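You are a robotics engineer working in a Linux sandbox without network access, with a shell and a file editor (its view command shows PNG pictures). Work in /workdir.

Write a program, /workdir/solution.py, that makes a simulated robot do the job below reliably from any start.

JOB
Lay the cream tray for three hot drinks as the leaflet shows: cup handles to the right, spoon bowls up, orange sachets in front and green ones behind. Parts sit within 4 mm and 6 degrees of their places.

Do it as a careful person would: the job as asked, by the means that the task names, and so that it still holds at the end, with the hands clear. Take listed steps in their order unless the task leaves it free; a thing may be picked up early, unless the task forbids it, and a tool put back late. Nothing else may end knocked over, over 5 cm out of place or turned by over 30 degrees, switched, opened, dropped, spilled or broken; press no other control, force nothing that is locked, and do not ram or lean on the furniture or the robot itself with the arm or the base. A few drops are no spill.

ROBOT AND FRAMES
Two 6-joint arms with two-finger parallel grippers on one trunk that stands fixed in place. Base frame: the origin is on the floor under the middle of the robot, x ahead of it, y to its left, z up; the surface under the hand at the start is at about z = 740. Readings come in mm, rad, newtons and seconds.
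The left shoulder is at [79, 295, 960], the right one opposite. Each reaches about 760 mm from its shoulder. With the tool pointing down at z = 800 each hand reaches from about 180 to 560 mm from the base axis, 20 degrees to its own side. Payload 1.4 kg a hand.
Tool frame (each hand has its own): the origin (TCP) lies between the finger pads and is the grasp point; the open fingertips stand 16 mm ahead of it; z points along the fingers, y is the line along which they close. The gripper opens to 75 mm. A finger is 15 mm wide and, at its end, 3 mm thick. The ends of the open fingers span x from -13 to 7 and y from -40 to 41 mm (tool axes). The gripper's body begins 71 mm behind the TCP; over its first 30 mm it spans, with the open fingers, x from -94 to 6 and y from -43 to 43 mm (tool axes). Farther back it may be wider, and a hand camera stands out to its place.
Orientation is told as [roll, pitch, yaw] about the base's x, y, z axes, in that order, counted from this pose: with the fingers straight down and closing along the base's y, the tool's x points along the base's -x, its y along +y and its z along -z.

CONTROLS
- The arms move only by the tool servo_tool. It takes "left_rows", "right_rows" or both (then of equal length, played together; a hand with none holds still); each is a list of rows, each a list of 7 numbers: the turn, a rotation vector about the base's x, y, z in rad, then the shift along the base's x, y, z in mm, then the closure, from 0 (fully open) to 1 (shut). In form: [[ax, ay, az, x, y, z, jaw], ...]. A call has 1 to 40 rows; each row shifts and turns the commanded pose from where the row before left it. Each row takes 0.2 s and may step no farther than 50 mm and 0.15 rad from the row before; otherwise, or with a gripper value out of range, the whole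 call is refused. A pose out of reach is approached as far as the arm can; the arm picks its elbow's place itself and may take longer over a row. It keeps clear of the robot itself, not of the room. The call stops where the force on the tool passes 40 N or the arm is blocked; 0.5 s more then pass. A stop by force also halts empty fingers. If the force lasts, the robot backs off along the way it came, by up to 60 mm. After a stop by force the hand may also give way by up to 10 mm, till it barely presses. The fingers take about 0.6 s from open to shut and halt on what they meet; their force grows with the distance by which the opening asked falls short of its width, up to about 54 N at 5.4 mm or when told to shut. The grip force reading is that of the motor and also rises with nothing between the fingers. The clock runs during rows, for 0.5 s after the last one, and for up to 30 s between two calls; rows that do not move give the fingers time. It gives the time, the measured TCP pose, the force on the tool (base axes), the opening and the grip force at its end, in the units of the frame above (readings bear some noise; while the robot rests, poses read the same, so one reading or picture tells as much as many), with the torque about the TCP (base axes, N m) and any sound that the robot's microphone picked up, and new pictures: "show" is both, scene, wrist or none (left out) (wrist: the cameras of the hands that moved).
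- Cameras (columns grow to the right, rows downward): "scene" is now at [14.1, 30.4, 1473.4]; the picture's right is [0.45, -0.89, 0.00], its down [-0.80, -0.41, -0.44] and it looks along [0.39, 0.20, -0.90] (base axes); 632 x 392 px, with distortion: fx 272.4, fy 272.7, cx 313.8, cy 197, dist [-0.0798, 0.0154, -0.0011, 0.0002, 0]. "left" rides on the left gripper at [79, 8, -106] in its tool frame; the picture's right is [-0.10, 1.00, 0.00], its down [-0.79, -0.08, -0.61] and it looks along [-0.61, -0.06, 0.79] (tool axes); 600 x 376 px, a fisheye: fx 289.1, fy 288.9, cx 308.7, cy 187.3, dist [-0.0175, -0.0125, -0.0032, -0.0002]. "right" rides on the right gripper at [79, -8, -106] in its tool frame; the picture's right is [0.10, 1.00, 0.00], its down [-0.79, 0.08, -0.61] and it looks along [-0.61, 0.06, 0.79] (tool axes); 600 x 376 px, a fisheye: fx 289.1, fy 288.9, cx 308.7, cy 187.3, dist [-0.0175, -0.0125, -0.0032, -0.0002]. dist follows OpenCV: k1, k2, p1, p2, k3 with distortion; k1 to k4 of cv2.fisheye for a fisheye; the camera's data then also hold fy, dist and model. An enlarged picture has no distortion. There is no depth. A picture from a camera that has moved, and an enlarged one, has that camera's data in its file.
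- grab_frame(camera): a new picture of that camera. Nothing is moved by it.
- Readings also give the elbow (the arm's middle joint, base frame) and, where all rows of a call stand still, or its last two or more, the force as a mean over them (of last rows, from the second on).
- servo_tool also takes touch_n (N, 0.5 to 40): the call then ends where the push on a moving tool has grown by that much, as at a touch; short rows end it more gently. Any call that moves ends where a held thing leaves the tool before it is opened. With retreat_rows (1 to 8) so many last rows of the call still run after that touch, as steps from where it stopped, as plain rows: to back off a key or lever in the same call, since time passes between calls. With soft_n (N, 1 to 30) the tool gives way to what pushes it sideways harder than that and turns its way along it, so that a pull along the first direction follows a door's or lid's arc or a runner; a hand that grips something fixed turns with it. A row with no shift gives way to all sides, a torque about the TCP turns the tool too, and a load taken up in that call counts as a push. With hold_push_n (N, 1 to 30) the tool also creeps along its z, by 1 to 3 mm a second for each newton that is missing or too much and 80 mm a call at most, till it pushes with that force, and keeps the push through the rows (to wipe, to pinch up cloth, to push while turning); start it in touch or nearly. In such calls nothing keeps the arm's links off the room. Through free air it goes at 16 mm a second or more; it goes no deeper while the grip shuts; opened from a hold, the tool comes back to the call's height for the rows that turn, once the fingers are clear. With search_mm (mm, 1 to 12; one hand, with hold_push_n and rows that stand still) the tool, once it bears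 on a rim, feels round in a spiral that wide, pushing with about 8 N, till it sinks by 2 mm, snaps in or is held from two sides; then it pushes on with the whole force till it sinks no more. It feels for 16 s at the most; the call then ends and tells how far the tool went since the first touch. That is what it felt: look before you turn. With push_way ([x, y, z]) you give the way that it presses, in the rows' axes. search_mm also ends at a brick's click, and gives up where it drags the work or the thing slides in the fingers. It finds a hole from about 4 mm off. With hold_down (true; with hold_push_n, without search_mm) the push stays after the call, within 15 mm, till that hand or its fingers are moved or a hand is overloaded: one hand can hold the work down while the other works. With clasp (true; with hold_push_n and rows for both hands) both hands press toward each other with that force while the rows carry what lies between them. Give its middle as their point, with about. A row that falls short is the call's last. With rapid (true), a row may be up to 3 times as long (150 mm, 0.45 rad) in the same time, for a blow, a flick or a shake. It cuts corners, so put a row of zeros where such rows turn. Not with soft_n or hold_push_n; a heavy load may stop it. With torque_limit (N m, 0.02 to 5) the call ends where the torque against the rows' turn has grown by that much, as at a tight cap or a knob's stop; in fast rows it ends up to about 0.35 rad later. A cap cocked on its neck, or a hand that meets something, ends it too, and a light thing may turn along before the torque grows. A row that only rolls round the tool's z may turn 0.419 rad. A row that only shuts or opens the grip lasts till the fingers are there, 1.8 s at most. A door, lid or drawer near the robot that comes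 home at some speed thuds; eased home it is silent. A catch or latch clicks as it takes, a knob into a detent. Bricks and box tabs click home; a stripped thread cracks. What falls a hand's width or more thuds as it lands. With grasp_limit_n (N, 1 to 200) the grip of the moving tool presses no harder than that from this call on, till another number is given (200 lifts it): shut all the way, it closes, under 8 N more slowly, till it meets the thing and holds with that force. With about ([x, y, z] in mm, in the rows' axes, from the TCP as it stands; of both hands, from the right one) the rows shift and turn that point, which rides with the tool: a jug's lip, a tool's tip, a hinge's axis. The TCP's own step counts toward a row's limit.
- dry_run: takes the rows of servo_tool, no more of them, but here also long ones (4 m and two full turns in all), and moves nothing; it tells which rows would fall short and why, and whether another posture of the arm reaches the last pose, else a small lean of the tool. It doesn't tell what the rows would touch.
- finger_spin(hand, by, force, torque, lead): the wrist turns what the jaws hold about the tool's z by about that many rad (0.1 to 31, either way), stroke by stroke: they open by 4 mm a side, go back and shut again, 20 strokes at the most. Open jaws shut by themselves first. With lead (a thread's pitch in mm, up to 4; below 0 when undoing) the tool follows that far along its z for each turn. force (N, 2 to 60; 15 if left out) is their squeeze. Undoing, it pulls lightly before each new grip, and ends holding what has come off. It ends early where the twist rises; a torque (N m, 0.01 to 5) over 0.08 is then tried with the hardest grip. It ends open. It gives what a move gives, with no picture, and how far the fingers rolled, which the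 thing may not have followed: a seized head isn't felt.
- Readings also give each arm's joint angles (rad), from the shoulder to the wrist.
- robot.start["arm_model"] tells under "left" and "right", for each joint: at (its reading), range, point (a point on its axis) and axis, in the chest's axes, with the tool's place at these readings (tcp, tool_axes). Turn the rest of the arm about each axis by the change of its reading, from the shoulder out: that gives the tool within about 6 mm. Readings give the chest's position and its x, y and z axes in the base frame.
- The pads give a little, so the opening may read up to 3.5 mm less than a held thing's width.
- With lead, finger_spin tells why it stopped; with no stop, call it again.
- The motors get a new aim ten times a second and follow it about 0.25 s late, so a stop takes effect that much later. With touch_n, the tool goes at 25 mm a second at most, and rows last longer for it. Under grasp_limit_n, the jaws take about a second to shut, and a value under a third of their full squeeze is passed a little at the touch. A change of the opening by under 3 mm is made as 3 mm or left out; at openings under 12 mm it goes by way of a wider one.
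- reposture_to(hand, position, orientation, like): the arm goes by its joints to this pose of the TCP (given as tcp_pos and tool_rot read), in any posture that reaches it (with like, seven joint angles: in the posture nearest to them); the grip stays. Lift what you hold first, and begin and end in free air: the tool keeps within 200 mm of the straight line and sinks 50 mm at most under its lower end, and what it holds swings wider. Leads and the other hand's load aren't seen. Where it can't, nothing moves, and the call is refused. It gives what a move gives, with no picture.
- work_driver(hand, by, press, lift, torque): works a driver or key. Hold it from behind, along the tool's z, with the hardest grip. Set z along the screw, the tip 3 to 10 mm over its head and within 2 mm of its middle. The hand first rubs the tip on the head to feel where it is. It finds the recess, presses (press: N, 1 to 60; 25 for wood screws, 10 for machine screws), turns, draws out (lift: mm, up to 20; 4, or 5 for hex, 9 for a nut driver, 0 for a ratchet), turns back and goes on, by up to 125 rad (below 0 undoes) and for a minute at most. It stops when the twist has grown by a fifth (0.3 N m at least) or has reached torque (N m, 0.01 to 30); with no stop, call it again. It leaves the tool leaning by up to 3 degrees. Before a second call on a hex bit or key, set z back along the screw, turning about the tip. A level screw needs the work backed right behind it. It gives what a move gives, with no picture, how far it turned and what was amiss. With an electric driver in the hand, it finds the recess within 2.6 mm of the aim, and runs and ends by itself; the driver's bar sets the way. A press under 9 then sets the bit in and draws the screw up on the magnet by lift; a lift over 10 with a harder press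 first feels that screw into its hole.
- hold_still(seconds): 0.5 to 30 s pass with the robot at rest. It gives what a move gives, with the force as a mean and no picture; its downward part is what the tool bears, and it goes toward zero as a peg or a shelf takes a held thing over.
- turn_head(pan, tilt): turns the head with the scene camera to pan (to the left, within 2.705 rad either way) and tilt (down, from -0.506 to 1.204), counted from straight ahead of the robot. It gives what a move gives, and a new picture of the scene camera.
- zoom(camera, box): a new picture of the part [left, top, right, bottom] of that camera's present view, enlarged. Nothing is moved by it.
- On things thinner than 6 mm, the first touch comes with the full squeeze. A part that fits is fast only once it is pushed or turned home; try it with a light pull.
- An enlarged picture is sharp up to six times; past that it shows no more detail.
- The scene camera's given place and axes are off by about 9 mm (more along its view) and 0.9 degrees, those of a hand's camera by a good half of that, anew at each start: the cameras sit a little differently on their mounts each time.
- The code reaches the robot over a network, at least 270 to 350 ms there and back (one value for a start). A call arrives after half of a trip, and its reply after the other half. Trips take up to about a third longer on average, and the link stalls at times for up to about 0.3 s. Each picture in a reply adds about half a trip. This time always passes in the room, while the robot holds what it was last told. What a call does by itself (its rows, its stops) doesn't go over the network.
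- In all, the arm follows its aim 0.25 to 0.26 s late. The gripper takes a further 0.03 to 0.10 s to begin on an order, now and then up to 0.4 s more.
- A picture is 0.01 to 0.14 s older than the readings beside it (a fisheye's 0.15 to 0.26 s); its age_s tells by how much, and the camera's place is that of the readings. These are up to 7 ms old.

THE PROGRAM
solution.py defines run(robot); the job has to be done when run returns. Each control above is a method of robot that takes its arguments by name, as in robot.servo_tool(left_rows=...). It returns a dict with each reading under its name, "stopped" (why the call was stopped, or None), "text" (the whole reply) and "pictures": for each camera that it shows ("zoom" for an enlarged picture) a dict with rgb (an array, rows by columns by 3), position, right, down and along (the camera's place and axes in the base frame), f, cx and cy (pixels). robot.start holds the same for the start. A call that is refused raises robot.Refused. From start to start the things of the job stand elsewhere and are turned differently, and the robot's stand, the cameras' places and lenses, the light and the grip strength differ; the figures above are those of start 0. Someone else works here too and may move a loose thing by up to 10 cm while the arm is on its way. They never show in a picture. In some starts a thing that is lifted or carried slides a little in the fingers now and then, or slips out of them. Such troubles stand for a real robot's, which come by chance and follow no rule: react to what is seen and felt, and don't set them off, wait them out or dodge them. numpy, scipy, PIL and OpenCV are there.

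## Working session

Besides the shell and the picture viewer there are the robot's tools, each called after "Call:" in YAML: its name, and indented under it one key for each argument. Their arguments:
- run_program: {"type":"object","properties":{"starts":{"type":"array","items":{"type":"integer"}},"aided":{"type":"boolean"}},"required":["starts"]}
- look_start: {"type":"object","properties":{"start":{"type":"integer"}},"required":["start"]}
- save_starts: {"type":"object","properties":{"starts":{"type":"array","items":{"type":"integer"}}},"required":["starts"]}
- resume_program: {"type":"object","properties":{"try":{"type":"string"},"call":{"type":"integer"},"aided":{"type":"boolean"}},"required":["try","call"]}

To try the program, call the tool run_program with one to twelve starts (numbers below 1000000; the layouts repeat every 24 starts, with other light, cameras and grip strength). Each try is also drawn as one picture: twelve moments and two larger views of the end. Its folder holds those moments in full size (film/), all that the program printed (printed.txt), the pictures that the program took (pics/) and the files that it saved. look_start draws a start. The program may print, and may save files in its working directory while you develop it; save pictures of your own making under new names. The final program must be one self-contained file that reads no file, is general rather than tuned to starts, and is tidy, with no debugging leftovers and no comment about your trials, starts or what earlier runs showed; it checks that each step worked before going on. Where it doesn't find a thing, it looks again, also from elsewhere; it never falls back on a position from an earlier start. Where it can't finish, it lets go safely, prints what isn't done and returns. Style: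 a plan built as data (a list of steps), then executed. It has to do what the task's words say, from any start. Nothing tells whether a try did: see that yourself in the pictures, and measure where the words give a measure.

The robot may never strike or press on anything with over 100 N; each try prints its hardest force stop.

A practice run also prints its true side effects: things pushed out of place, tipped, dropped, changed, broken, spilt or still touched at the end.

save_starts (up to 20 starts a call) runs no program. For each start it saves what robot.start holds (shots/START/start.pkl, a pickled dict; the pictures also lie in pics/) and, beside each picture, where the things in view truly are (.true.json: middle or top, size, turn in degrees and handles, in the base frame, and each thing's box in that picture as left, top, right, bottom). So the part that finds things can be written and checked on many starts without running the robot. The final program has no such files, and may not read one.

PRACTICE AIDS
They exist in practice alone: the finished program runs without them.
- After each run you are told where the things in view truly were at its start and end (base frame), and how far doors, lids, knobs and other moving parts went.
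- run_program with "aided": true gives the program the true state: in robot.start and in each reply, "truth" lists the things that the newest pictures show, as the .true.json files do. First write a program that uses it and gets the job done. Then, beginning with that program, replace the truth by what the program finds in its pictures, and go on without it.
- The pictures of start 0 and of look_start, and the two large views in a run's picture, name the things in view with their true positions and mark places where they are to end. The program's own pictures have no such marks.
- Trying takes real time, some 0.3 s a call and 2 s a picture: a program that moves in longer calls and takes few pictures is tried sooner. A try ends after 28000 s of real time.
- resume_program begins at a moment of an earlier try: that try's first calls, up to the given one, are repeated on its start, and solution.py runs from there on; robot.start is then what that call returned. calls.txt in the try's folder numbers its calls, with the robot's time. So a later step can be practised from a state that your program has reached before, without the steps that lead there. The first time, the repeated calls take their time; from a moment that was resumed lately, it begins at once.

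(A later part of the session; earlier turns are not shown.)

View /workdir/m.png

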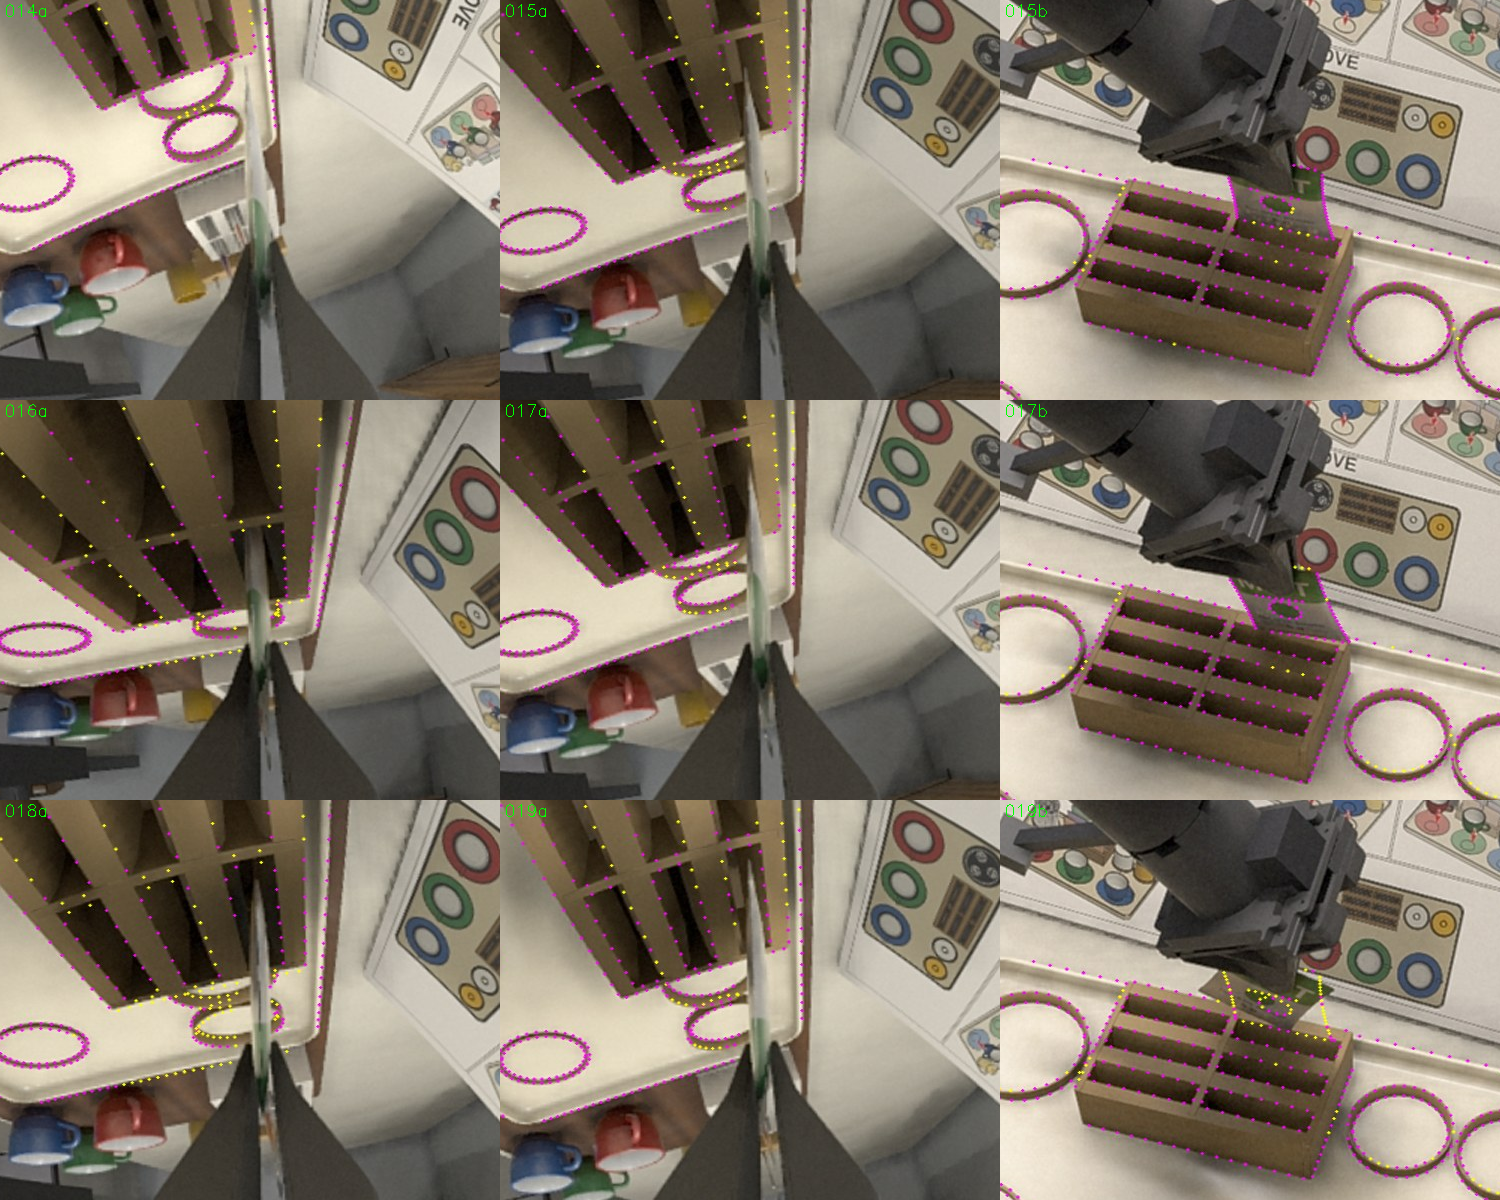

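```bash
cd /workdir; wc -l src/*.py; cat src/g_skills.py
```

```text
    95 src/a_geom.py
   299 src/b_arm.py
   254 src/c_view.py
   583 src/d_shapes.py
   585 src/e_world.py
   343 src/f_plan.py
   315 src/g_skills.py
   322 src/h_run.py
  2796 total


# ------------------------------------------------------------------ taking and leaving things

VIEWPOINTS = (((0, 0), 0, 0), ((0, 0), 10, -60), ((0, -40), 0, 60),
              ((0, 60), 25, 30), ((20, -60), 25, -20), ((0, 0), 35, 60))
CLOSE_VIEWPOINTS = ((12, 90, 0), (12, 90, 15), (22, 60, 10), (5, 20, 0), (35, 20, 10))
LOOKOUTS = list(product((300, 520), (-380, -130, 160, 420, 680)))


class Hands:
    """The skills. Each checks its own outcome and raises Trouble if that is not as planned."""

    def __init__(self, world):
        self.world, self.planner, self.alarms = world, Planner(world), Counter()

    def travel(self, arm, q, margin=ROOMY):
        arm.swing(self.planner.way(arm, q, margin))

    def park(self, arm):
        """Take an empty hand out of the head camera's way."""
        if not arm.parked and not arm.held:
            self.travel(arm, PARKED[arm.name])

    def view_from_above(self, arm, point, lean, roll, distance=300, steeper=0, margin=ROOMY):
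        """Take the hand to where its camera sees the point, and return the picture; None if there is no such place."""
        heading = np.arctan2(point[1] - 300 * arm.side, point[0] - 60) / DEG
        tool = turn(Z, heading) @ turn(Y, -lean) @ pinch(roll, -steeper)
        camera = tool @ arm.mount
        sight = camera[:3, :3] @ [0, -np.sin(15 * DEG), np.cos(15 * DEG)]
        tools = np.array([pose(point - distance * (share * sight - up * Z) - camera[:3, 3]) @ tool
                          for share in (1, 1.13, 1.26) for up in (0, 0.13)])
        clear = self.planner.gauge(arm, 0.15 * distance)(tools) >= ROOMY
        tools = tools[np.isfinite(strain(arm.angles(tools))) & clear]
        if len(tools):
            self.travel(arm, arm.angles(tools[0]), margin)
            return self.world.hand_view(arm)
        return None

    def calibrate(self, arm):
        """Look at the tray from several postures, to learn where the hand truly is."""
        looks = 0
        for (x, y), lean, roll in VIEWPOINTS:
            point = apply(self.world.tray.pose, (x, y + 45 * (arm.side - 1), 0))
            view = self.view_from_above(arm, point, lean, roll, margin=ROOMY + 25 * (looks < 2))
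            if view and self.world.look_at_fingers(view) and not self.world.look(arm, view=view):
                self.world.balance(view)
                looks += 1
        self.park(arm)
        if looks < 2:
            raise Trouble(f"the {arm.name} hand does not see the tray")

    def look_about(self, thing):
        """Look for a lost thing with the hands' cameras, nearest to where it was first."""
        for roll, spot in product((0, -60, 60), sorted(LOOKOUTS, key=lambda spot: norm(spot - thing.last[:2, 3]))):
            arm = self.world.arms[int(spot[1] < 0)]
            if thing.lost and not arm.held:
                self.park(self.world.other(arm))
                view = self.view_from_above(arm, np.array([*spot, MAT]), 5, roll, margin=ROOMY + 25)
                if view:
                    self.world.search(thing, [view], np.add(spot, [[-150, -190], [150, 190]]))
        for arm in self.world.arms:
            self.park(arm)

    def inspect(self, thing):
        """Measure a thing, and what stands in it, with a further picture from close above on either side."""
        arm, views = self.world.arms[int(thing.middle[1] < 0)], []
        point, distance, steeper = (thing.middle, 235, -10) if thing.fallen else (thing.middle + 45 * Z, 185, 0)
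        for side in (1, -1):
            for lean, roll, steep in CLOSE_VIEWPOINTS:
                with suppress(NoWay):
                    view = self.view_from_above(arm, point, lean, side * roll, distance, steep + steeper)
                    if view and not self.world.look(arm, view=view):
                        views.append(self.world.zoom(point, 80 + 45 * thing.fallen, view))
                        break
        self.park(arm)
        self.world.measure(thing, views)

    def watch(self, arm, things=(), near=None, both=False, strict=True):
        """Look with the hand's camera, or with the head's too; what stands near a point helps to place the hand."""
        world, view = self.world, self.world.hand_view(arm)
        near = things[0].middle if near is None else near
        others = [t for t in world.things if t not in (*things, arm.held, world.tray) and t.shape is not LEAFLET]
        helpers = sorted((t for t in others if norm(t.middle - near) < 170), key=lambda t: norm(t.middle - near))[:5]
        if both or world.look(arm, things, helpers, view=view):
            missed = world.look(arm, things, helpers, [world.zoom(near, 165)], view)
            if missed and strict:
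                raise Trouble(f"the {missed[0].name} is not where it should be")
        return view

    def check_round(self, view, but):
        """Before the hand that took this view goes down: make sure that no other thing near it has been moved."""
        world, spot = self.world, np.r_[view.arm.tool[:2, 3], MAT]
        things = [thing for thing in world.things if not thing.support and norm(thing.middle - spot) < 300
                  and thing not in (*but, world.tray) and thing.shape is not LEAFLET and self.alarms[thing] < 2]
        views = [view, world.zoom(spot, 340)] if things else []
        for thing in things:
            if world.agreement(thing, views) < 0.2:
                self.alarms[thing] += 1
                thing.lose()
                raise Trouble(f"the {thing.name} has been moved")

    def approach(self, arm, thing, grasp, style, both=False, rotation=None):
        """Bring the open fingers round the thing, looking on the way. They are turned as it is, unless told how."""
        shape, arm.clasp = thing.shape, thing.shape.clasp(grasp)

        def target(distance):
            tool = lifted(thing.pose @ grasp, thing.pose[:3, 3], 0, style)
            tool = tool if rotation is None else pose(tool[:3, 3], rotation)
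            return backed_off(arm.clasp.way_in, tool, distance, style)
        things = [thing, *([thing.support] if thing.support not in (None, self.world.tray) else [])]
        arm.open_to(arm.clasp.gap)
        self.travel(arm, arm.angles(target(shape.depth + HOVER)))
        self.check_round(self.watch(arm, things, both=True), things)
        arm.step(target(shape.depth + 14))
        self.watch(arm, things, both=both)
        note("  approach", arm.miss(target(shape.depth + 14)))
        arm.creep(target, shape.depth + 14, shape.depth + 3, 6)
        arm.settle(target(shape.depth + 3), within=1.5)
        arm.creep(target, shape.depth + 3, 0, 7)
        self.watch(arm, things)
        arm.settle(target(0), within=0.9)
        note("  at", arm.miss(target(0)), arm.force)
        if norm(arm.miss(target(0))[:3]) > 2.5 and norm(arm.force) > 12 and not thing.fallen:
            raise Trouble(f"the {arm.name} hand bears on something at the {thing.name}")

    def take(self, arm, thing, grasp, turned):
        """Shut the fingers; they bring the thing to the turned pose, and centre it between them."""
        arm.squeeze(thing.shape.squeeze)
        note("  width", arm.width)
        if not max(0.96 * arm.clasp.width - 4.3, 0.4) < arm.width < arm.clasp.width + 4:
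            raise Trouble(f"the {arm.name} hand did not get the {thing.name}")
        if thing.shape.flat and thing.shape.across(grasp):      # held by its edges, it keeps its twist
            grasp = turn(Z, yaw_of(inverse(turned) @ arm.tool @ inverse(grasp))) @ grasp
        slip = difference(inverse(arm.tool) @ turned @ grasp, np.eye(4)) * SLIDING
        thing.put(turned, thing.shape.play)
        arm.held, arm.held_width = thing, arm.width
        arm.grip = arm.first_grip = nudged(np.eye(4), slip) @ inverse(grasp)
        arm.update()

    def pick(self, arm, thing, grasp):
        costs = self.planner.taking(arm, thing, grasp[None])[..., 0]
        i, k = np.unravel_index(costs.argmin(), costs.shape)
        shape, lift = thing.shape, thing.lift
        style, twist = shape.styles[i], turn(Z, shape.twists[k])
        self.approach(arm, thing, twist @ grasp, style, rotation=(thing.pose @ grasp)[:3, :3] if thing.fallen else None)
        if thing.fallen and shape.flat:     # the fingertips go right down to what it lies on
            arm.follow([shift(z=-7) @ arm.command], 3)
            note("  pressed", arm.miss(thing.pose @ grasp), arm.force)
        self.take(arm, thing, grasp, lifted(thing.pose @ twist, thing.pose[:3, 3], 0, style))
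        foot = thing.pose[:3, 3]
        start, clear = leaned(arm.tool, foot, -style.lean()), min(lift, 55 if shape.slim else 40)
        for low, high, stride in ((0, clear, 10), (clear, lift, 26))[:1 + (clear < lift)]:
            arm.creep(lambda height: lifted(start, foot, height, style), low, high, stride, arm.grip[:3, 3])
        self.watch(arm, near=thing.middle)

    def hand_over(self, giver, place):
        """Pass the held thing to the other hand, which is returned."""
        thing, taker = giver.held, self.world.other(giver)
        onward = self.planner.leaving(taker, thing, place, thing.shape.grasps).min((0, 1))
        cost, chosen, meeting = self.planner.meeting(giver, inverse(giver.grip), taker, thing, onward)
        note("  meeting", cost)
        if not np.isfinite(cost):
            raise Trouble(f"the hands cannot pass the {thing.name}")
        grasp = thing.shape.grasps[chosen]
        self.travel(giver, giver.angles(meeting @ inverse(giver.grip)))
        self.watch(giver, near=thing.middle, both=True)
        thing.put(thing.pose, (2, 2, 2, 1, 1, 1))
        giver.held = None
        try:
            self.approach(taker, thing, grasp, thing.shape.styles[0], both=True)
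            self.take(taker, thing, grasp, thing.pose)
        finally:
            giver.held = thing
        self.release(giver)
        self.watch(taker, near=thing.middle, both=True)
        with suppress(NoWay):       # if the taker is in the way, the giver waits where it is
            self.park(giver)
        return taker

    def put(self, arm, place, anyhow=False):
        """Set the held thing down at the place; `anyhow`, also if it cannot be seen or does not go in."""
        thing, shape, foot = arm.held, arm.held.shape, arm.grip[:3, 3]
        costs = self.planner.leaving(arm, thing, place, inverse(arm.grip)[None])[..., 0]
        note("  put cost", costs.min(), costs.min(1))
        if not np.isfinite(costs.min()):
            raise Trouble(f"the {thing.name} cannot be put down with this grip")
        i, chosen = np.unravel_index(costs.argmin(), costs.shape)
        style, high, low, edge = shape.styles[i], place.rim + 16, place.rim + 7, place.rim + 2.5

        def target(height):
            seat = shift(shape.slant * style.lean()) @ place.poses()[chosen]
            return lifted(seat @ inverse(arm.grip), seat[:3, 3], height, style)

        def miss(height):
            return arm.miss(target(height), arm.grip[:3, 3])

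        def watch(things=(), both=True):
            return self.watch(arm, things, thing.middle, both, not anyhow)

        def line_up():
            arm.step(target(high + 4))
            arm.step(target(high))
            arm.creep(target, high, low, 5, foot)
            watch()
            note("  lower", low, miss(low), arm.force, place)
            if norm(miss(low)[3:]) > 2.0:
                arm.step(target(low))
            arm.creep(target, low, edge, 3, foot)
            arm.settle(target(edge), foot)
            note("  at rim", miss(edge))

        def descend():
            marks = np.linspace(edge, 3, int(place.rim / 6) + 2)
            for upper, lower in zip(marks, marks[1:]):
                arm.creep(target, upper, lower, 6, foot, (0.4, 0.4, 0.3))
                if miss(lower)[2] < (-4 if arm.force[2] > 5 else -12):
                    return
            if shape.flat:
                arm.settle(target(3), foot)
            if not shape.slim:      # pressing on a slim thing would swing its foot aside
                arm.creep(target, 3, -2, 6, foot, (0.4, 0.4, 0))
        self.travel(arm, arm.angles(target(place.lift)))
        self.check_round(watch([] if place.support is self.world.tray else [place.support]), [thing, place.support])
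        for last in (False, False, True):
            line_up()
            descend()
            watch(both=False)
            note("  lower", 0, miss(0), arm.force, place)
            down = -miss(0)[2] < max(2.2, place.rim / 3)
            true = shape.slim or norm(miss(0)[:2]) < 2.2 and (shape.flat or place.error(thing)[1] < 3.2)
            if down and (true or last) or anyhow and last:
                break
            arm.creep(target, -miss(0)[2], high, 12, foot)
        else:
            raise Trouble(f"the {thing.name} does not go down into its place")
        self.leave(arm, place, style)

    def adjust(self, arm, thing, grasp, place, style):
        """Set a thing right where it stands: a pinch straightens it, and with any other grasp the hand moves it."""
        if thing.shape.pinches(grasp):
            self.approach(arm, thing, grasp, style, rotation=(place.nearest(thing.pose) @ grasp)[:3, :3])
            seat = place.nearest(thing.pose)
            arm.step(seat @ grasp)
            arm.settle(seat @ grasp, within=0.5)
            note("  pinch", arm.miss(seat @ grasp))
            self.take(arm, thing, grasp, seat)
        else:
            self.approach(arm, thing, grasp, style)
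            self.take(arm, thing, inverse(thing.pose) @ arm.tool, thing.pose)
            for last in (False, False, False, True):
                self.watch(arm, near=thing.middle)
                target = place.nearest(thing.pose) @ inverse(arm.grip)
                miss = arm.miss(target, arm.grip[:3, 3])
                note("  turn", miss, arm.force, place)
                if last or norm(miss[:2]) < 0.8 and norm(miss[3:]) < 1.3:
                    break
                if norm(miss[3:]) > 1.0:
                    arm.step(target)
                arm.settle(target, arm.grip[:3, 3])
        self.leave(arm, place, style)

    def leave(self, arm, place, style):
        """Let go of the held thing at the place, and see how it stands."""
        thing = arm.held
        self.release(arm, style)
        place.receive(thing)
        self.watch(arm, [thing], both=True)
        place.seat(thing)
        note("placed", place, thing)

    def let_down(self, arm):
        """The last resort: lower the held thing until it bears on something, and let it go."""
        thing = arm.held
        height = apply(thing.pose, thing.shape.skin)[:, 2].min() - TABLE
        with suppress(Trouble):
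            arm.follow([shift(z=-height) @ arm.command], 5, touch_n=12)
        if arm.held:
            self.release(arm)

    def release(self, arm, style=None):
        """Open the fingers and back them off: straight, if the arm reaches."""
        shape, start = arm.held.shape, raised(arm.tool, arm.held.shape.rise)
        arm.held = None
        arm.open_to(arm.clasp.gap, shape.rise)
        straight = [distance for distance in shape.depth + np.arange(4, HOVER + 1, 4)
                    if strain(arm.angles(backed_off(arm.clasp.way_out, start, distance, shape.styles[0]))) < 5]
        style = shape.styles[0] if straight or not style else style
        arm.creep(lambda distance: backed_off(arm.clasp.way_out, start, distance, style), 0,
                  max(straight, default=shape.depth + HOVER), 9)
        note("  released", max(straight, default=0) - shape.depth)

    def withdraw(self, arm, shape):
        """Get the hand, with what it holds, out of a tight spot."""
        arm.play_rows([])
        if arm.parked:
            return
        if not arm.held and arm.closure == 1:
            arm.open_to(arm.clasp.gap)
        start, distances, options = arm.tool, np.arange(0, 111, 5.0), []
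        room = self.planner.room(self.world.load(arm.held))

        def target(distance, style):
            if arm.held:
                return lifted(start, apply(start, arm.grip[:3, 3]), distance, style)
            return backed_off(arm.clasp.way_out if arm.clasp else -Z, start, distance, style)
        for i, style in enumerate(shape.styles[:2]):
            tools = np.array([target(distance, style) for distance in distances])
            gaps, link_gaps = self.planner.gauge(arm)(tools), room.clearance(padded_arm(arm, tools))
            usable = np.isfinite(strain(arm.angles(tools))) & (link_gaps > min(link_gaps[0] - 1, 10))
            usable &= gaps > min(gaps[0], 0) - 6 - 20 * bool(arm.held)
            merits = np.minimum(gaps, 15) - np.abs(distances - 50) / 20 - i
            options += [(merits[k], distances[k], i) for k in range(len(distances)) if usable[1:k + 1].all()]
        _, distance, i = max(options)
        arm.creep(lambda d: target(d, shape.styles[i]), 0, distance, 10, gain=(0.3, 0.3, 0))
```

```bash
cd /workdir; cat src/h_run.py
```

```text
# ------------------------------------------------------------------ the job

ROUGH, FINE, FINEST = (6.5, 12.0), (3.0, 4.5), (1.6, 2.5)      # mm and degrees that are aimed at
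ALLOWED = (3.8, 5.7)                                            # and those that will do in the end
MOST_MOVES = 9


@dataclass(eq=False)
class Step:
    """Bring a thing of this name to a pose in the frame of its support."""
    name: str
    support: str
    pose: np.ndarray
    rim: float
    lift: float = 35.0
    period: float = 0.0
    aim: tuple = FINE
    patience: int = 2       # how often it is placed for the sake of that aim


def make_plan():
    def on_tray(xy):
        return shift(*xy, TRAY.FLOOR)
    slots, drinks = slot_places(*TRAY.RACK), ("blue", "green", "red")
    rows = ("orange", "orange", "purple", "purple", "green", "green")

    def cutlery(aim):
        yield Step("holder", "tray", on_tray(TRAY.HOLDER_RING), 6.2, period=120, aim=aim, patience=5)
        for tube in HOLDER.TUBES:
            yield Step("spoon", "holder", tube @ shift(z=HOLDER.FLOOR),
                       HOLDER.TUBE_TOP - HOLDER.FLOOR, HOLDER.wall, 360)
    return [*(Step(rows[i] + " sachet", "tray", on_tray(slots[i]), 33.4, 92, 360) for i in (5, 3, 1, 4, 2, 0)),
            *cutlery(ROUGH),        # the spoons push the holder about as they go in,
            *cutlery(FINEST),       # so it is set right when all are in
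            *(Step(colour + " jar", "tray", on_tray(ring), 6.1) for colour, ring in TRAY.JAR_RINGS.items()),
            *(Step(colour + " lid", colour + " jar", shift(z=JAR.HEIGHT - LID.SEAT), LID.SEAT)
              for colour in TRAY.JAR_RINGS),
            *(Step(colour + " saucer", "tray", on_tray(TRAY.SAUCER_RINGS[colour]), 2.1) for colour in drinks),
            *(Step(colour + " cup", colour + " saucer", upright(0, 0, SAUCER.WELL, -90), 2.7, 40, 360)
              for colour in drinks[::-1])]


INVENTORY = [("box", FULL_BOX, WHITE), ("stand", STAND, ANY),
             *((f"{colour} {kind}", shape, COLOURS[colour]) for kind, shape in (("cup", CUP), ("saucer", SAUCER))
               for colour in ("red", "green", "blue")),
             ("holder", HOLDER, BLACK),
             *((f"{colour} {kind}", shape, COLOURS[colour]) for kind, shape in (("jar", JAR), ("lid", LID))
               for colour in ("yellow", "white"))]


class Job:
    """Works through a plan, always at the first step that the table does not show to be done."""

    def __init__(self, robot, plan):
        self.plan, self.arms = plan, [Arm(robot, "left"), Arm(robot, "right")]
        self.world = World(robot, self.arms)
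        self.hands, self.moves, self.placings = Hands(self.world), Counter(), Counter()
        self.measured = []      # the things that have been measured since the last move
        self.troubles = (Trouble, robot.Refused, ValueError)

    def named(self, name):
        return [thing for thing in self.world.things if thing.name == name and not thing.lost]

    def survey(self):
        """Find everything with the head's camera, calibrate the hands, and look with them for what is still missing."""
        world = self.world
        for arm in self.arms:
            arm.swing([PARKED[arm.name]])
        world.find_tray()
        world.find_plate()
        world.search(world.expect("leaflet", LEAFLET, ANY), [world.zoom(apply(world.tray.pose, [250, 0, 110]), 400)],
                     world.tray.pose[:2, 3] + [[120, -100], [300, 100]])
        world.look_over()
        for entry in INVENTORY:
            world.search(world.expect(*entry), world.panorama)
            self.unpack()
        for arm in self.arms:
            self.hands.calibrate(arm)

    def unpack(self):
        """Add the sachets and the spoons once the box and the stand are found."""
        for box in self.named("box"):
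            if box.shape is FULL_BOX:
                self.world.find_sachets(box)
        for stand in self.named("stand"):
            if not any(thing.shape is SPOON for thing in self.world.things):
                self.world.find_spoons(stand)

    def review(self):
        """Check that everything is where it is believed to be, and look for whatever is not."""
        world = self.world
        world.look_over()
        things = sorted((thing for thing in world.things if thing.shape is not LEAFLET), key=lambda thing: thing.level)
        for thing in things:
            behind_mesh = thing.shape.slim and thing.support and isinstance(thing.support.shape, Holder)
            if thing.lost or behind_mesh or thing in [arm.held for arm in self.arms]:
                continue
            agreement = world.agreement(thing, world.panorama)
            if agreement < BORNE_OUT:
                note("MOVED", thing.name, agreement)
                before = thing.local, thing.covariance, thing.support
                thing.lose()
                if not self.find(thing, max(BORNE_OUT, agreement + 0.2)) and agreement > 0.35:
                    thing.local, thing.covariance, thing.support = before
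        for thing in things:
            if thing.lost and not thing.support and not self.find(thing):
                self.hands.look_about(thing)
            if not thing.lost and not thing.fallen:
                thing.backdrop = world.panorama
        self.unpack()

    def find(self, thing, least=BORNE_OUT):
        """Look for a lost thing: in the places near where it was, then round that spot, then everywhere."""
        world, spot = self.world, thing.last[:2, 3]
        places = [place for place in self.nests(thing)
                  if norm(place.poses()[0][:2, 3] - spot) < (20 if thing.shape.slim else 80)]
        quality, T, support = world.search_at(thing, places)
        near = np.clip(spot + [[-150], [150]], *WORK_AREA)
        if quality > 0.8 or not world.search(thing, [world.zoom(np.r_[spot, MAT], 230)], near, max(least, quality)):
            if quality > least + 0.08:
                thing.put(T, SEEN_FROM_AFAR, support)
            else:
                world.search(thing, world.panorama, WORK_AREA, least)
        note("FOUND", thing.name, not thing.lost, thing.pose[:3, 3], tilt_of(thing.pose), thing.last[:3, 3])
        return not thing.lost

    def place(self, step):
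        """The step's place, turned as the tray is as far as its support allows; None if that is not known."""
        for support in self.named(step.support):
            twist, period = yaw_of(self.world.tray.pose) - yaw_of(support.pose), support.shape.period
            local = turn(Z, twist - wrap(twist, period) if period else twist) @ step.pose
            return Place(support, local, step.rim, step.lift, step.period)
        return None

    def nests(self, thing):
        """The free places in which a thing of this shape can stand."""
        tray, kind = self.world.tray, thing.name.split()[-1]
        places = [self.place(step) for step in self.plan if step.name.endswith(kind)]
        if thing.shape is SACHET:
            places += [Place(box, shift(x, y, BOX.FLOOR), 33.8, SACHET.lift, 360)
                       for box in self.named("box") for x, y in slot_places(0, 0)]
        elif thing.shape is SPOON:
            places = [replace(place, period=30) for place in places if place]
            places += [Place(stand, shift(x, 0, STAND.FLOOR), 41.5, SPOON.lift, 30)
                       for stand in self.named("stand") for x in STAND.HOLES]
        elif thing.shape is CUP:
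            places = [replace(place, period=45) for place in places if place]
        elif thing.shape.tips:
            places += [Place(tray, shift(*ring, TRAY.FLOOR), 2.1) for ring in TRAY.SAUCER_RINGS.values()]
        others = [other for other in self.world.things if other.shape.tips and other is not thing]
        return [place for place in places if place and all(
            other is place.support or norm(other.pose[:3, 3] - place.poses()[0][:3, 3]) > 15 for other in others)]

    def occupant(self, step):
        place = self.place(step)
        return next((thing for thing in self.named(step.name) if place and place.holds(thing)), None)

    def error(self, step):
        """By how many mm and degrees the step's thing is off: on its support, and at last also on the tray."""
        thing, place = self.occupant(step), self.place(step)
        if thing is None:
            return np.full(2, np.inf)
        on_tray = [Place(self.world.tray, below.pose @ step.pose, period=step.period)
                   for below in self.plan[:self.plan.index(step)]
                   if below.name == step.support and below.aim is not ROUGH]
        return np.max([each.error(thing) for each in (place, *on_tray)], axis=0)

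    def is_done(self, step):
        riders = self.world.load(self.occupant(step))[1:]
        worth_refining = self.placings[step] < step.patience and all(rider.shape.slim for rider in riders)
        return np.all(self.error(step) < np.maximum(step.aim, 0 if worth_refining else ALLOWED))

    def next_step(self):
        """The first step that is not done; one that is only not exact is passed over when it has had its moves."""
        for step in self.plan:
            thing = self.occupant(step)
            if self.is_done(step) or thing and self.moves[step] >= MOST_MOVES:
                continue
            if thing and thing not in self.measured:
                self.measure(thing)
            if not self.is_done(step):
                return step
        return None

    def measure(self, thing):
        """Measure a thing that has been placed, along with a loose thing that carries it."""
        thing = thing.support if thing.support and thing.support.shape.tips else thing
        load = self.world.load(thing)
        closely = thing.fallen or load[-1].shape.slim and len(load) > 1
        if not (closely and self.attempt(self.hands.inspect, thing)):
            self.world.measure(thing)
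        self.measured += load

    def next_move(self, step, place):
        """The best move toward a step; None if a closer look shows that the thing has to be sought again."""
        taken = [self.occupant(other) for other in self.plan]
        things = [self.occupant(step)] if self.occupant(step) else [t for t in self.named(step.name) if t not in taken]
        if not place or not things:
            raise Trouble(f"the {step.name if place else step.support} cannot be found")
        moves, planner = [], self.hands.planner
        for thing in [thing for thing in things if thing.fallen] or things:
            if thing.fallen:
                self.measure(thing)
                if thing.lost:
                    return None
            loaded = len(self.world.load(thing)) > 1
            if isinstance(thing.shape, Holder):
                thing.shape = FULL_HOLDER if loaded else HOLDER
            nearly_right = place.holds(thing) and place.error(thing)[1] < 18
            if thing.shape.adjustable and nearly_right and (loaded or self.moves[step] % 3):
                moves += [planner.adjustment(arm, thing, place) for arm in self.arms]
                if np.isfinite(min(moves).cost):
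                    break
            stations = [nest for nest in self.nests(thing) if not nest.holds(thing)]
            if thing.shape is SPOON:
                holes = [nest for nest in stations if thing.fallen and nest.support.shape is STAND]
                stations = [replace(place, period=30), *holes]
            moves.append(planner.route(thing, place, stations))
        move = min(moves)
        if not np.isfinite(move.cost):
            if not move.thing.support:
                move.thing.lose()
                self.hands.look_about(move.thing)
            raise Trouble(f"there is no way to bring the {step.name} to its place")
        note("route", move.thing.name, round(move.cost, 1), move.arm.name, move.goal is place, "A" if move.in_place else move.passed)
        return move

    def carry_out(self, step):
        """Make one move toward a step."""
        hands, place = self.hands, self.place(step)
        move, self.measured = self.next_move(step, place), []
        if move is None:
            return
        thing = move.thing
        origin = next((nest for nest in self.nests(thing) if nest.holds(thing)), None) or Place(
            self.world.tray, inverse(self.world.tray.pose) @ thing.pose, 0.0, thing.lift, 360 if thing.fallen else 15)
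        try:
            if move.in_place:
                hands.adjust(move.arm, thing, move.grasp, place, move.in_place)
            else:
                hands.pick(move.arm, thing, move.grasp)
                hands.put(hands.hand_over(move.arm, move.goal) if move.passed else move.arm, move.goal)
            self.placings[step] += move.goal is place
            for arm in self.arms:
                hands.park(arm)
            self.measure(thing)
            if move.goal is place and not self.is_done(step):
                hands.planner.failures.append(move)
        except self.troubles as trouble:
            note("TROUBLE", trouble)
            hands.planner.failures.append(move)
            self.recover(thing, move.goal, origin)

    def attempt(self, action, *arguments):
        """Whether the action runs without trouble."""
        try:
            action(*arguments)
        except self.troubles as trouble:
            note("TROUBLE again", trouble)
            return False
        return True

    def get_clear(self, shape):
        """Draw both hands back and park the empty ones. Returns the arm that still holds something, if one does."""
        for _ in range(3):
            for arm in sorted(self.arms, key=lambda arm: bool(arm.held)):
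                self.attempt(self.hands.withdraw, arm, shape)
            if all([self.attempt(self.hands.park, arm) for arm in self.arms]):
                break
        return next((arm for arm in self.arms if arm.held), None)

    def recover(self, thing, goal, origin):
        """Get the hands clear. If one still holds the thing, look about, and put it at its goal or anywhere safe."""
        if not thing.support and not thing.lost and all(arm.held is not thing for arm in self.arms):
            thing.lose()
        arm = self.get_clear(thing.shape)
        if arm:
            self.attempt(self.review)
        for place, anyhow in ((goal, False), (origin, False), *((nest, True) for nest in [origin, *self.nests(thing)])):
            if arm and not place.support.lost:
                self.attempt(self.hands.put, arm, place, anyhow)
                arm = self.get_clear(thing.shape)
        if arm:
            self.attempt(self.hands.let_down, arm)
            self.get_clear(thing.shape)
        if thing.support:
            self.measure(thing)
        elif not thing.lost:
            thing.lose()

    def work(self):
        self.survey()
        while True:
            self.review()
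            step = self.next_step()
            if step is None:
                for thing in filter(None, map(self.occupant, self.plan)):
                    if thing not in self.measured:
                        self.measure(thing)
                step = self.next_step()
            if step is None or self.moves[step] >= MOST_MOVES:
                return
            self.moves[step] += 1
            note("=====", step.name, self.moves[step])
            if not self.attempt(self.carry_out, step):
                self.moves[step], self.measured = self.moves[step] + MOST_MOVES // 3, []


def run(robot):
    job = Job(robot, make_plan())
    note("job", job)
    try:
        job.work()
    except job.troubles as trouble:
        note("TROUBLE final", trouble)
        print("Stopped:", trouble)
    for step in {(step.name, step.pose.tobytes()): step for step in job.plan}.values():
        if not (job.world.tray and np.all(job.error(step) <= (4.0, 6.0))):
            print("Not done:", step.name, "on the", step.support)
    note("end", job)
```

```bash
cd /workdir; cat src/b_arm.py
```

```text
# ------------------------------------------------------------------ arm kinematics

DOWN = pose(rotation=np.diag([-1.0, 1.0, -1.0]))
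# The joints' ranges for commands, and the narrower ones for plans.
# The elbow is kept bent: near its straight pose, friction reads as a large force.
RANGES = np.array([[-2.5, 2.5], [-1.5, 2.04], [0.48, 3.03], [-1.525, 1.525], [0.2, 2.94], [-2.045, 2.045]])
LIMITS = RANGES + np.outer([0.1, 0.05, 0.08, 0.025, 0.1, 0.035], [1, -1])
UPPER_ARM, FOREARM, FOREARM_BEND, WRIST_LINK = 264.0, np.hypot(60, 245), np.arctan2(60, 245), 74.0
WRIST_IN_TOOL = np.array([-44.0, 0.0, -166.3])

LINK_MASSES = ((1, (80, 0, 1090), 1.2), (2, (50, 0, 1350), 1.0), (3, (0, 0, 1520), 0.45), (4, (20, -10, 1543), 0.4),
               (5, (25, -80, 1543), 0.7))
ARM_SPHERES = {0: [(70, 0, 930, 55)],
               1: [(80, 0, z, 48) for z in range(970, 1230, 42)],
               2: [(x, y, z, 36) for x, z in ((80, 1224), (45, 1228), (12, 1240), (20, 1278)) for y in (-26, 26)]
               + [(20, 0, z, 40) for z in range(1315, 1480, 38)],
               3: [(-5, 0, 1505, 38), (-42, 0, 1543, 42)],
               4: [(20, 0, 1543, 38)]}
# At each z of a finger: the x of its back, and its thickness.
FINGER_PROFILE = ((14, -6, 3), (9, -10, 4), (3, -15, 5.2), (-4, -21, 6.2), (-12, -29, 7.6),
                  (-21, -37, 11), (-31, -46, 15), (-42, -62, 20), (-56, -92, 23.5))


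def hand_spheres(width, side):
    """Spheres (x, y, z, radius) that fill the gripper and its camera, in the tool frame, for one opening or many."""
    fingers = [(x, s * thickness / 2, z, thickness / 2) for z, back, thickness in FINGER_PROFILE for s in (1, -1)
               for x in np.linspace(back + thickness / 2, 6.3 - thickness / 2,
                                    int(np.ceil((6.3 - back) / max(5, thickness))) + (z < -25))]
    body = [(x, y, -76, 15) for x in np.linspace(-82, -7, 5) for y in np.linspace(-29, 29, 4)]
    body += [(-44, 0, z, 31) for z in (-103, -130)] + [(-82, 0, -98, 16)]
    body += [(x, 0, -119, 11) for x in range(-5, 70, 16)] + [(83, 8 * side, -119, 24)]
    sides = np.r_[np.sign(fingers)[:, 1], np.zeros(len(body))]
    return np.array(fingers + body) + np.multiply.outer(width, np.outer(sides / 2, [0, 1, 0, 0]))


def moved_spheres(T, spheres):
    centres = apply(T, spheres[..., :3])
    return np.concatenate([centres, np.broadcast_to(spheres[..., 3:], centres[..., :1].shape)], -1)


class Chain:
    """Forward and closed-form inverse kinematics of one arm; side is 1 for the left one, -1 for the right."""

    def __init__(self, side):
        self.side = side
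        self.points = np.array([[60, 0, 919], [80, 0, 960], [80, 0, 1224], [20, 0, 1469], [20, 0, 1543],
                                [20, 0, 1543]]) + 300.0 * side * Y
        self.axes = np.array([-side * Z, Y, Y, Y, -side * X, Y])
        self.generators = [np.cross(np.eye(3), axis) for axis in self.axes]
        self.rest = pose((64, 133.7 * side, 1543), np.array([X, -side * Z, side * Y]))

    def links(self, q):
        """The motion of each link from its place at zero angles, for angles (..., 6)."""
        T, moves = np.eye(4), []
        for i, (point, K) in enumerate(zip(self.points, self.generators)):
            angle = np.asarray(q)[..., i, None, None]
            R = np.eye(3) + np.sin(angle) * K + (1 - np.cos(angle)) * (K @ K)
            T = T @ pose(point - R @ point, R)
            moves.append(T)
        return moves

    def tool(self, q):
        return self.links(q)[-1] @ self.rest

    def spheres(self, q):
        """Spheres (x, y, z, radius) that fill the arm up to the wrist."""
        moves = self.links(q)
        return np.concatenate([moved_spheres(moves[link], np.array(balls, float) + [0, 300 * self.side, 0, 0])
                               for link, balls in ARM_SPHERES.items()], -2)

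    def weight_torques(self, q):
        moves, torques = self.links(q), np.zeros(np.shape(q))
        for link, centre, mass in LINK_MASSES:
            at = apply(moves[link], np.multiply(centre, [1, self.side, 1]) + 300 * self.side * Y)
            for j in range(1, link + 1):
                lever, axis = (at - apply(moves[j], self.points[j])) / 1000, moves[j][..., :3, :3] @ self.axes[j]
                torques[..., j] += 9.81 * mass * (axis[..., 1] * lever[..., 0] - axis[..., 0] * lever[..., 1])
        return torques

    def joints(self, T):
        """Joint angles for tool poses (..., 4, 4); for one out of reach, those that come nearest."""
        R, s = T[..., :3, :3], self.side
        wrist = T[..., :3, 3] + R @ WRIST_IN_TOOL - [60, 300 * s, 960]
        heading = np.arctan2(wrist[..., 1], wrist[..., 0])
        out = np.stack([np.cos(heading), np.sin(heading), 0 * heading], -1)
        across = np.cross(Z, out)
        z = R[..., 2]
        z_out = (z * out).sum(-1)
        pitch = np.arctan2(z_out, z[..., 2]) % (2 * np.pi)
        yaw = np.arctan2(np.hypot(z_out, z[..., 2]), -s * (z * across).sum(-1))
        r = (wrist * out).sum(-1) - 20 - WRIST_LINK * np.sin(pitch)
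        h = wrist[..., 2] - WRIST_LINK * np.cos(pitch)
        span = np.hypot(r, h)
        cosine = (span ** 2 - UPPER_ARM ** 2 - FOREARM ** 2) / (2 * UPPER_ARM * FOREARM)
        bend = np.arccos(np.clip(cosine, -1, np.cos(RANGES[2, 0] - FOREARM_BEND)))
        shoulder = np.arctan2(r, h) - np.arctan2(FOREARM * np.sin(bend), UPPER_ARM + FOREARM * np.cos(bend))
        elbow = bend + FOREARM_BEND
        x0 = np.cos(pitch)[..., None] * out - np.sin(pitch)[..., None] * Z
        roll = -s * np.arctan2((R[..., 0] * np.cross(z, x0)).sum(-1), (R[..., 0] * x0).sum(-1))
        return np.stack([-s * heading, shoulder, elbow, pitch - shoulder - elbow, yaw, roll], -1)


# The readings come from the motors. What lies between them and the true hand is estimated from the hand camera:
# joint offsets, place of the arm's base, camera mount, sag under weight, backlash, and a rest that fades with motion.
OFFSET, BASE, MOUNT, SAG, BACKLASH, REST = (slice(6 * i, 6 * i + 6) for i in range(6))
ERROR_MEAN = np.r_[np.zeros(18), 0, 0.02, 0.09, 0.35, 0.3, 0, -.09, -.05, 0, -.05, -.11, -.12, np.zeros(6)]
REST_SPREAD = np.array([0.7, 0.7, 0.6, 0.12, 0.12, 0.14])
ERROR_SPREAD = np.r_[1.0, 1.2, 1.2, 2.5, 2.0, 2.5, 12, 12, 5, 0.6, 0.7, 0.8, 5, 5, 5, 0.2, 0.15, 0.2,
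                     1e-3, 0.05, 0.08, 0.25, 0.4, 0.1, np.full(6, 0.04), REST_SPREAD]
FULL_OPENING = 75.0
PARKED = {"left": np.array([-1.7, .25, 1.55, 1.34, 1.57, 0]), "right": np.array([-1.2, .25, 1.55, 1.34, 1.57, 0])}


class Trouble(Exception):
    """Something did not go as planned."""


class NoWay(Trouble):
    """An arm cannot get to where it should."""


class Arm:
    """One arm: its readings, the estimate of where its hand truly is, and its motions."""

    def __init__(self, robot, name):
        self.robot, self.name = robot, name
        self.side = 1 if name == "left" else -1
        self.chain = Chain(self.side)
        s = self.side
        self.drawn_mount = pose((79.5, 8 * s, -106), Rotation.from_matrix(
            np.array([[-.098 * s, .995, 0], [-.788, -.078 * s, -.611], [-.608, -.06 * s, .792]]).T).as_matrix())
        self.errors, self.covariance = ERROR_MEAN.copy(), np.diag(ERROR_SPREAD ** 2)
        self.q, self.play = None, np.zeros(6)
        self.held = self.held_width = self.grip = self.first_grip = self.clasp = None
        self.read(robot.start)
        self.command = self.reading.copy()
        self.closure = float(np.clip(1 - self.width / FULL_OPENING, 0, 1))

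    def read(self, reply):
        name = self.name
        rotation = Rotation.from_euler("xyz", reply[name + "_tool_rot"]).as_matrix()
        self.reading = pose(reply[name + "_tcp_pos"], rotation) @ DOWN
        self.width = float(reply[name + "_grip_width"])
        self.force = np.array(reply[name + "_wrist_force"], float)
        q = np.delete(np.array(reply[name + "_joint angles"], float), 2)
        if self.q is not None:
            self.play = np.clip(self.play + (q - self.q) / 0.004, -1, 1)
            keep = np.ones(len(self.errors))
            keep[REST] = np.exp(-norm(q - self.q) / 0.6)
            self.errors *= keep
            self.covariance *= np.outer(keep, keep)
            self.covariance[REST, REST] += np.diag((1 - keep[REST] ** 2) * REST_SPREAD ** 2)
        self.q = q
        self.update()

    def update(self):
        self.tool = self.true_pose(self.errors, self.chain.weight_torques(self.q))
        if self.held:
            self.held.pose = self.tool @ self.grip

    def base(self, errors):
        foot = shift(60, 300 * self.side, 960)
        return nudged(foot, errors[BASE]) @ inverse(foot)

    def bending(self, errors, torques):
        return DEG * (errors[OFFSET] + errors[SAG] * torques + errors[BACKLASH] * self.play)

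    def true_pose(self, errors, torques):
        T = self.base(errors) @ self.chain.tool(self.q + self.bending(errors, torques))
        return nudged(T @ inverse(self.chain.tool(self.q)) @ self.reading, errors[REST])

    def angles(self, T):
        """The angles that the motors read when the tool truly is at these poses."""
        q = self.chain.joints(inverse(self.base(self.errors)) @ T)
        return q - self.bending(self.errors, self.chain.weight_torques(q))

    def tool_at(self, q):
        return self.base(self.errors) @ self.chain.tool(q + self.bending(self.errors, self.chain.weight_torques(q)))

    @property
    def mount(self):
        return nudged(self.drawn_mount, self.errors[MOUNT])

    @property
    def parked(self):
        return norm(self.q - PARKED[self.name]) < 0.2

    def spheres(self, tool=None):
        """Spheres that fill the arm and the hand as they stand."""
        tool = self.tool if tool is None else tool
        return np.vstack([self.chain.spheres(self.chain.joints(tool)),
                          moved_spheres(tool, hand_spheres(self.width, self.side))])

    def as_read(self, target):
        """The pose that the motors read when the tool truly is at the target."""
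        return self.chain.tool(self.angles(nudged(target, -self.errors[REST])))

    def camera_belief(self):
        """The camera's estimated pose, and how it depends on the error parameters."""
        torques = self.chain.weight_torques(self.q)

        def camera(e):
            return self.true_pose(e, torques) @ nudged(self.drawn_mount, e[MOUNT])
        C = camera(self.errors)
        steps = 0.01 * np.eye(len(self.errors))
        return C, np.array([difference(camera(self.errors + d), C) / 0.01 for d in steps]).T

    def learn(self, jacobian, mean, covariance):
        """Take in what a fit found about a quantity that depends on the error parameters as the jacobian tells."""
        before = jacobian @ self.covariance @ jacobian.T
        gain = self.covariance @ jacobian.T @ np.linalg.inv(before)
        self.errors = self.errors + gain @ mean
        self.covariance = self.covariance - gain @ (before - covariance) @ gain.T
        self.update()

    def check_grip(self):
        """Fingers that have shut much farther than the held thing allowed have lost it."""
        if self.held and self.closure == 1 and self.width < max(0.8 * self.held_width - 4, 0.3 * self.held_width):
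            note("  lost at", self.width, self.held_width)
            thing, self.held = self.held, None
            thing.lose()
            self.command = self.reading.copy()
            raise Trouble(f"the {thing.name} slipped from the {self.name} hand")

    def play_rows(self, commands, rest=1, **options):
        """Lead the commanded pose through these poses, one row each."""
        commands = list(commands)
        commands += [commands[-1] if commands else self.command] * rest
        for first in range(0, len(commands), 40):
            rows = []
            for T in commands[first:first + 40]:
                d = difference(T, self.command)
                rows.append([float(v) for v in (*d[3:] * DEG, *d[:3], self.closure)])
                self.command = T
            reply = self.robot.servo_tool(**{self.name + "_rows": rows}, **options)
            self.read(reply)
            self.check_grip()
            short = [v for k, v in reply.items() if k.startswith(self.name + " hand") and isinstance(v, str)]
            if reply["stopped"] or short:
                self.command = self.reading.copy()
                raise Trouble(f"the {self.name} arm stopped: {reply['stopped'] or short[0]}")
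        return reply

    def follow(self, poses, pace, rest=1, **options):
        """Lead the commanded pose along these poses at up to pace mm a row, easing in and out."""
        postures = np.clip(self.chain.joints(np.array([self.command, *poses])), *RANGES.T)
        poses = [self.command, *self.chain.tool(postures[1:])]
        gaps = [difference(b, a) for a, b in zip(poses, poses[1:])]
        turns = np.abs(np.diff(postures, axis=0)).max(1)
        lengths = [max(norm(d[:3]), 6 * norm(d[3:]), 200 * a, 1e-6) for d, a in zip(gaps, turns)]
        marks, speeds = np.r_[0, np.cumsum(lengths)], np.zeros(0)
        while speeds.sum() * pace < marks[-1]:
            rising = np.arange(len(speeds) + 1) + 1
            speeds = np.minimum(1, np.minimum(rising, rising[::-1]) / 3)
        commands = []
        for s in np.cumsum(speeds) / speeds.sum() * marks[-1]:
            i = min(np.searchsorted(marks, s) - 1, len(gaps) - 1)
            commands.append(nudged(poses[i], gaps[i] * (s - marks[i]) / lengths[i]))
        self.play_rows(commands, rest, **options)

    def swing(self, postures):
        """Go through these angles of the motors, all joints together."""
        postures = [self.chain.joints(self.command), *postures]
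        postures = np.vstack([np.linspace(a, b, 13)[1:] for a, b in zip(postures, postures[1:])])
        self.follow(self.chain.tool(postures), 24.0 if self.held else 36.0)

    def miss(self, target, point=(0, 0, 0)):
        """What this point of the tool still lacks of its place when the tool is at the target."""
        return difference(target @ shift(*point), self.tool @ shift(*point))

    def step(self, target, pace=10.0):
        """The soft joints trail their command: move and turn it on by what the tool still lacks of the target."""
        self.follow([nudged(self.command, difference(self.as_read(target), self.as_read(self.tool)))], pace)

    def creep(self, target, start, end, stride, point=(0, 0, 0), gain=(0.6, 0.6, 0.6)):
        """Follow target(s) from start to end in short steps, each of which makes up for part of the point's miss.

        The turn is left alone: the wrist's joints stick and slip when they are told to make small moves.
        """
        marks = np.linspace(start, end, max(int(np.ceil(abs(end - start) / stride)), 1) + 1)
        for a, b in zip(marks, marks[1:]):
            move = difference(target(b), target(a)) + np.r_[gain * self.miss(target(a), point)[:3], 0, 0, 0]
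            self.follow([nudged(self.command, move)], max(6.0, stride))

    def settle(self, target, point=(0, 0, 0), within=0.7):
        for _ in range(4):
            if norm(self.miss(target, point)[:3] * [1, 1, 0.5]) > within:
                self.creep(lambda _: target, 0, 0, 1, point)

    def open_to(self, width, rise=0.0):
        self.closure = float(np.clip(1 - width / FULL_OPENING, 0, 1))
        if abs(self.width - width) > 2:
            self.play_rows([self.command, shift(z=rise) @ self.command], 1)

    def squeeze(self, newtons):
        self.closure = 1.0
        self.play_rows([], 5, grasp_limit_n=newtons)
```

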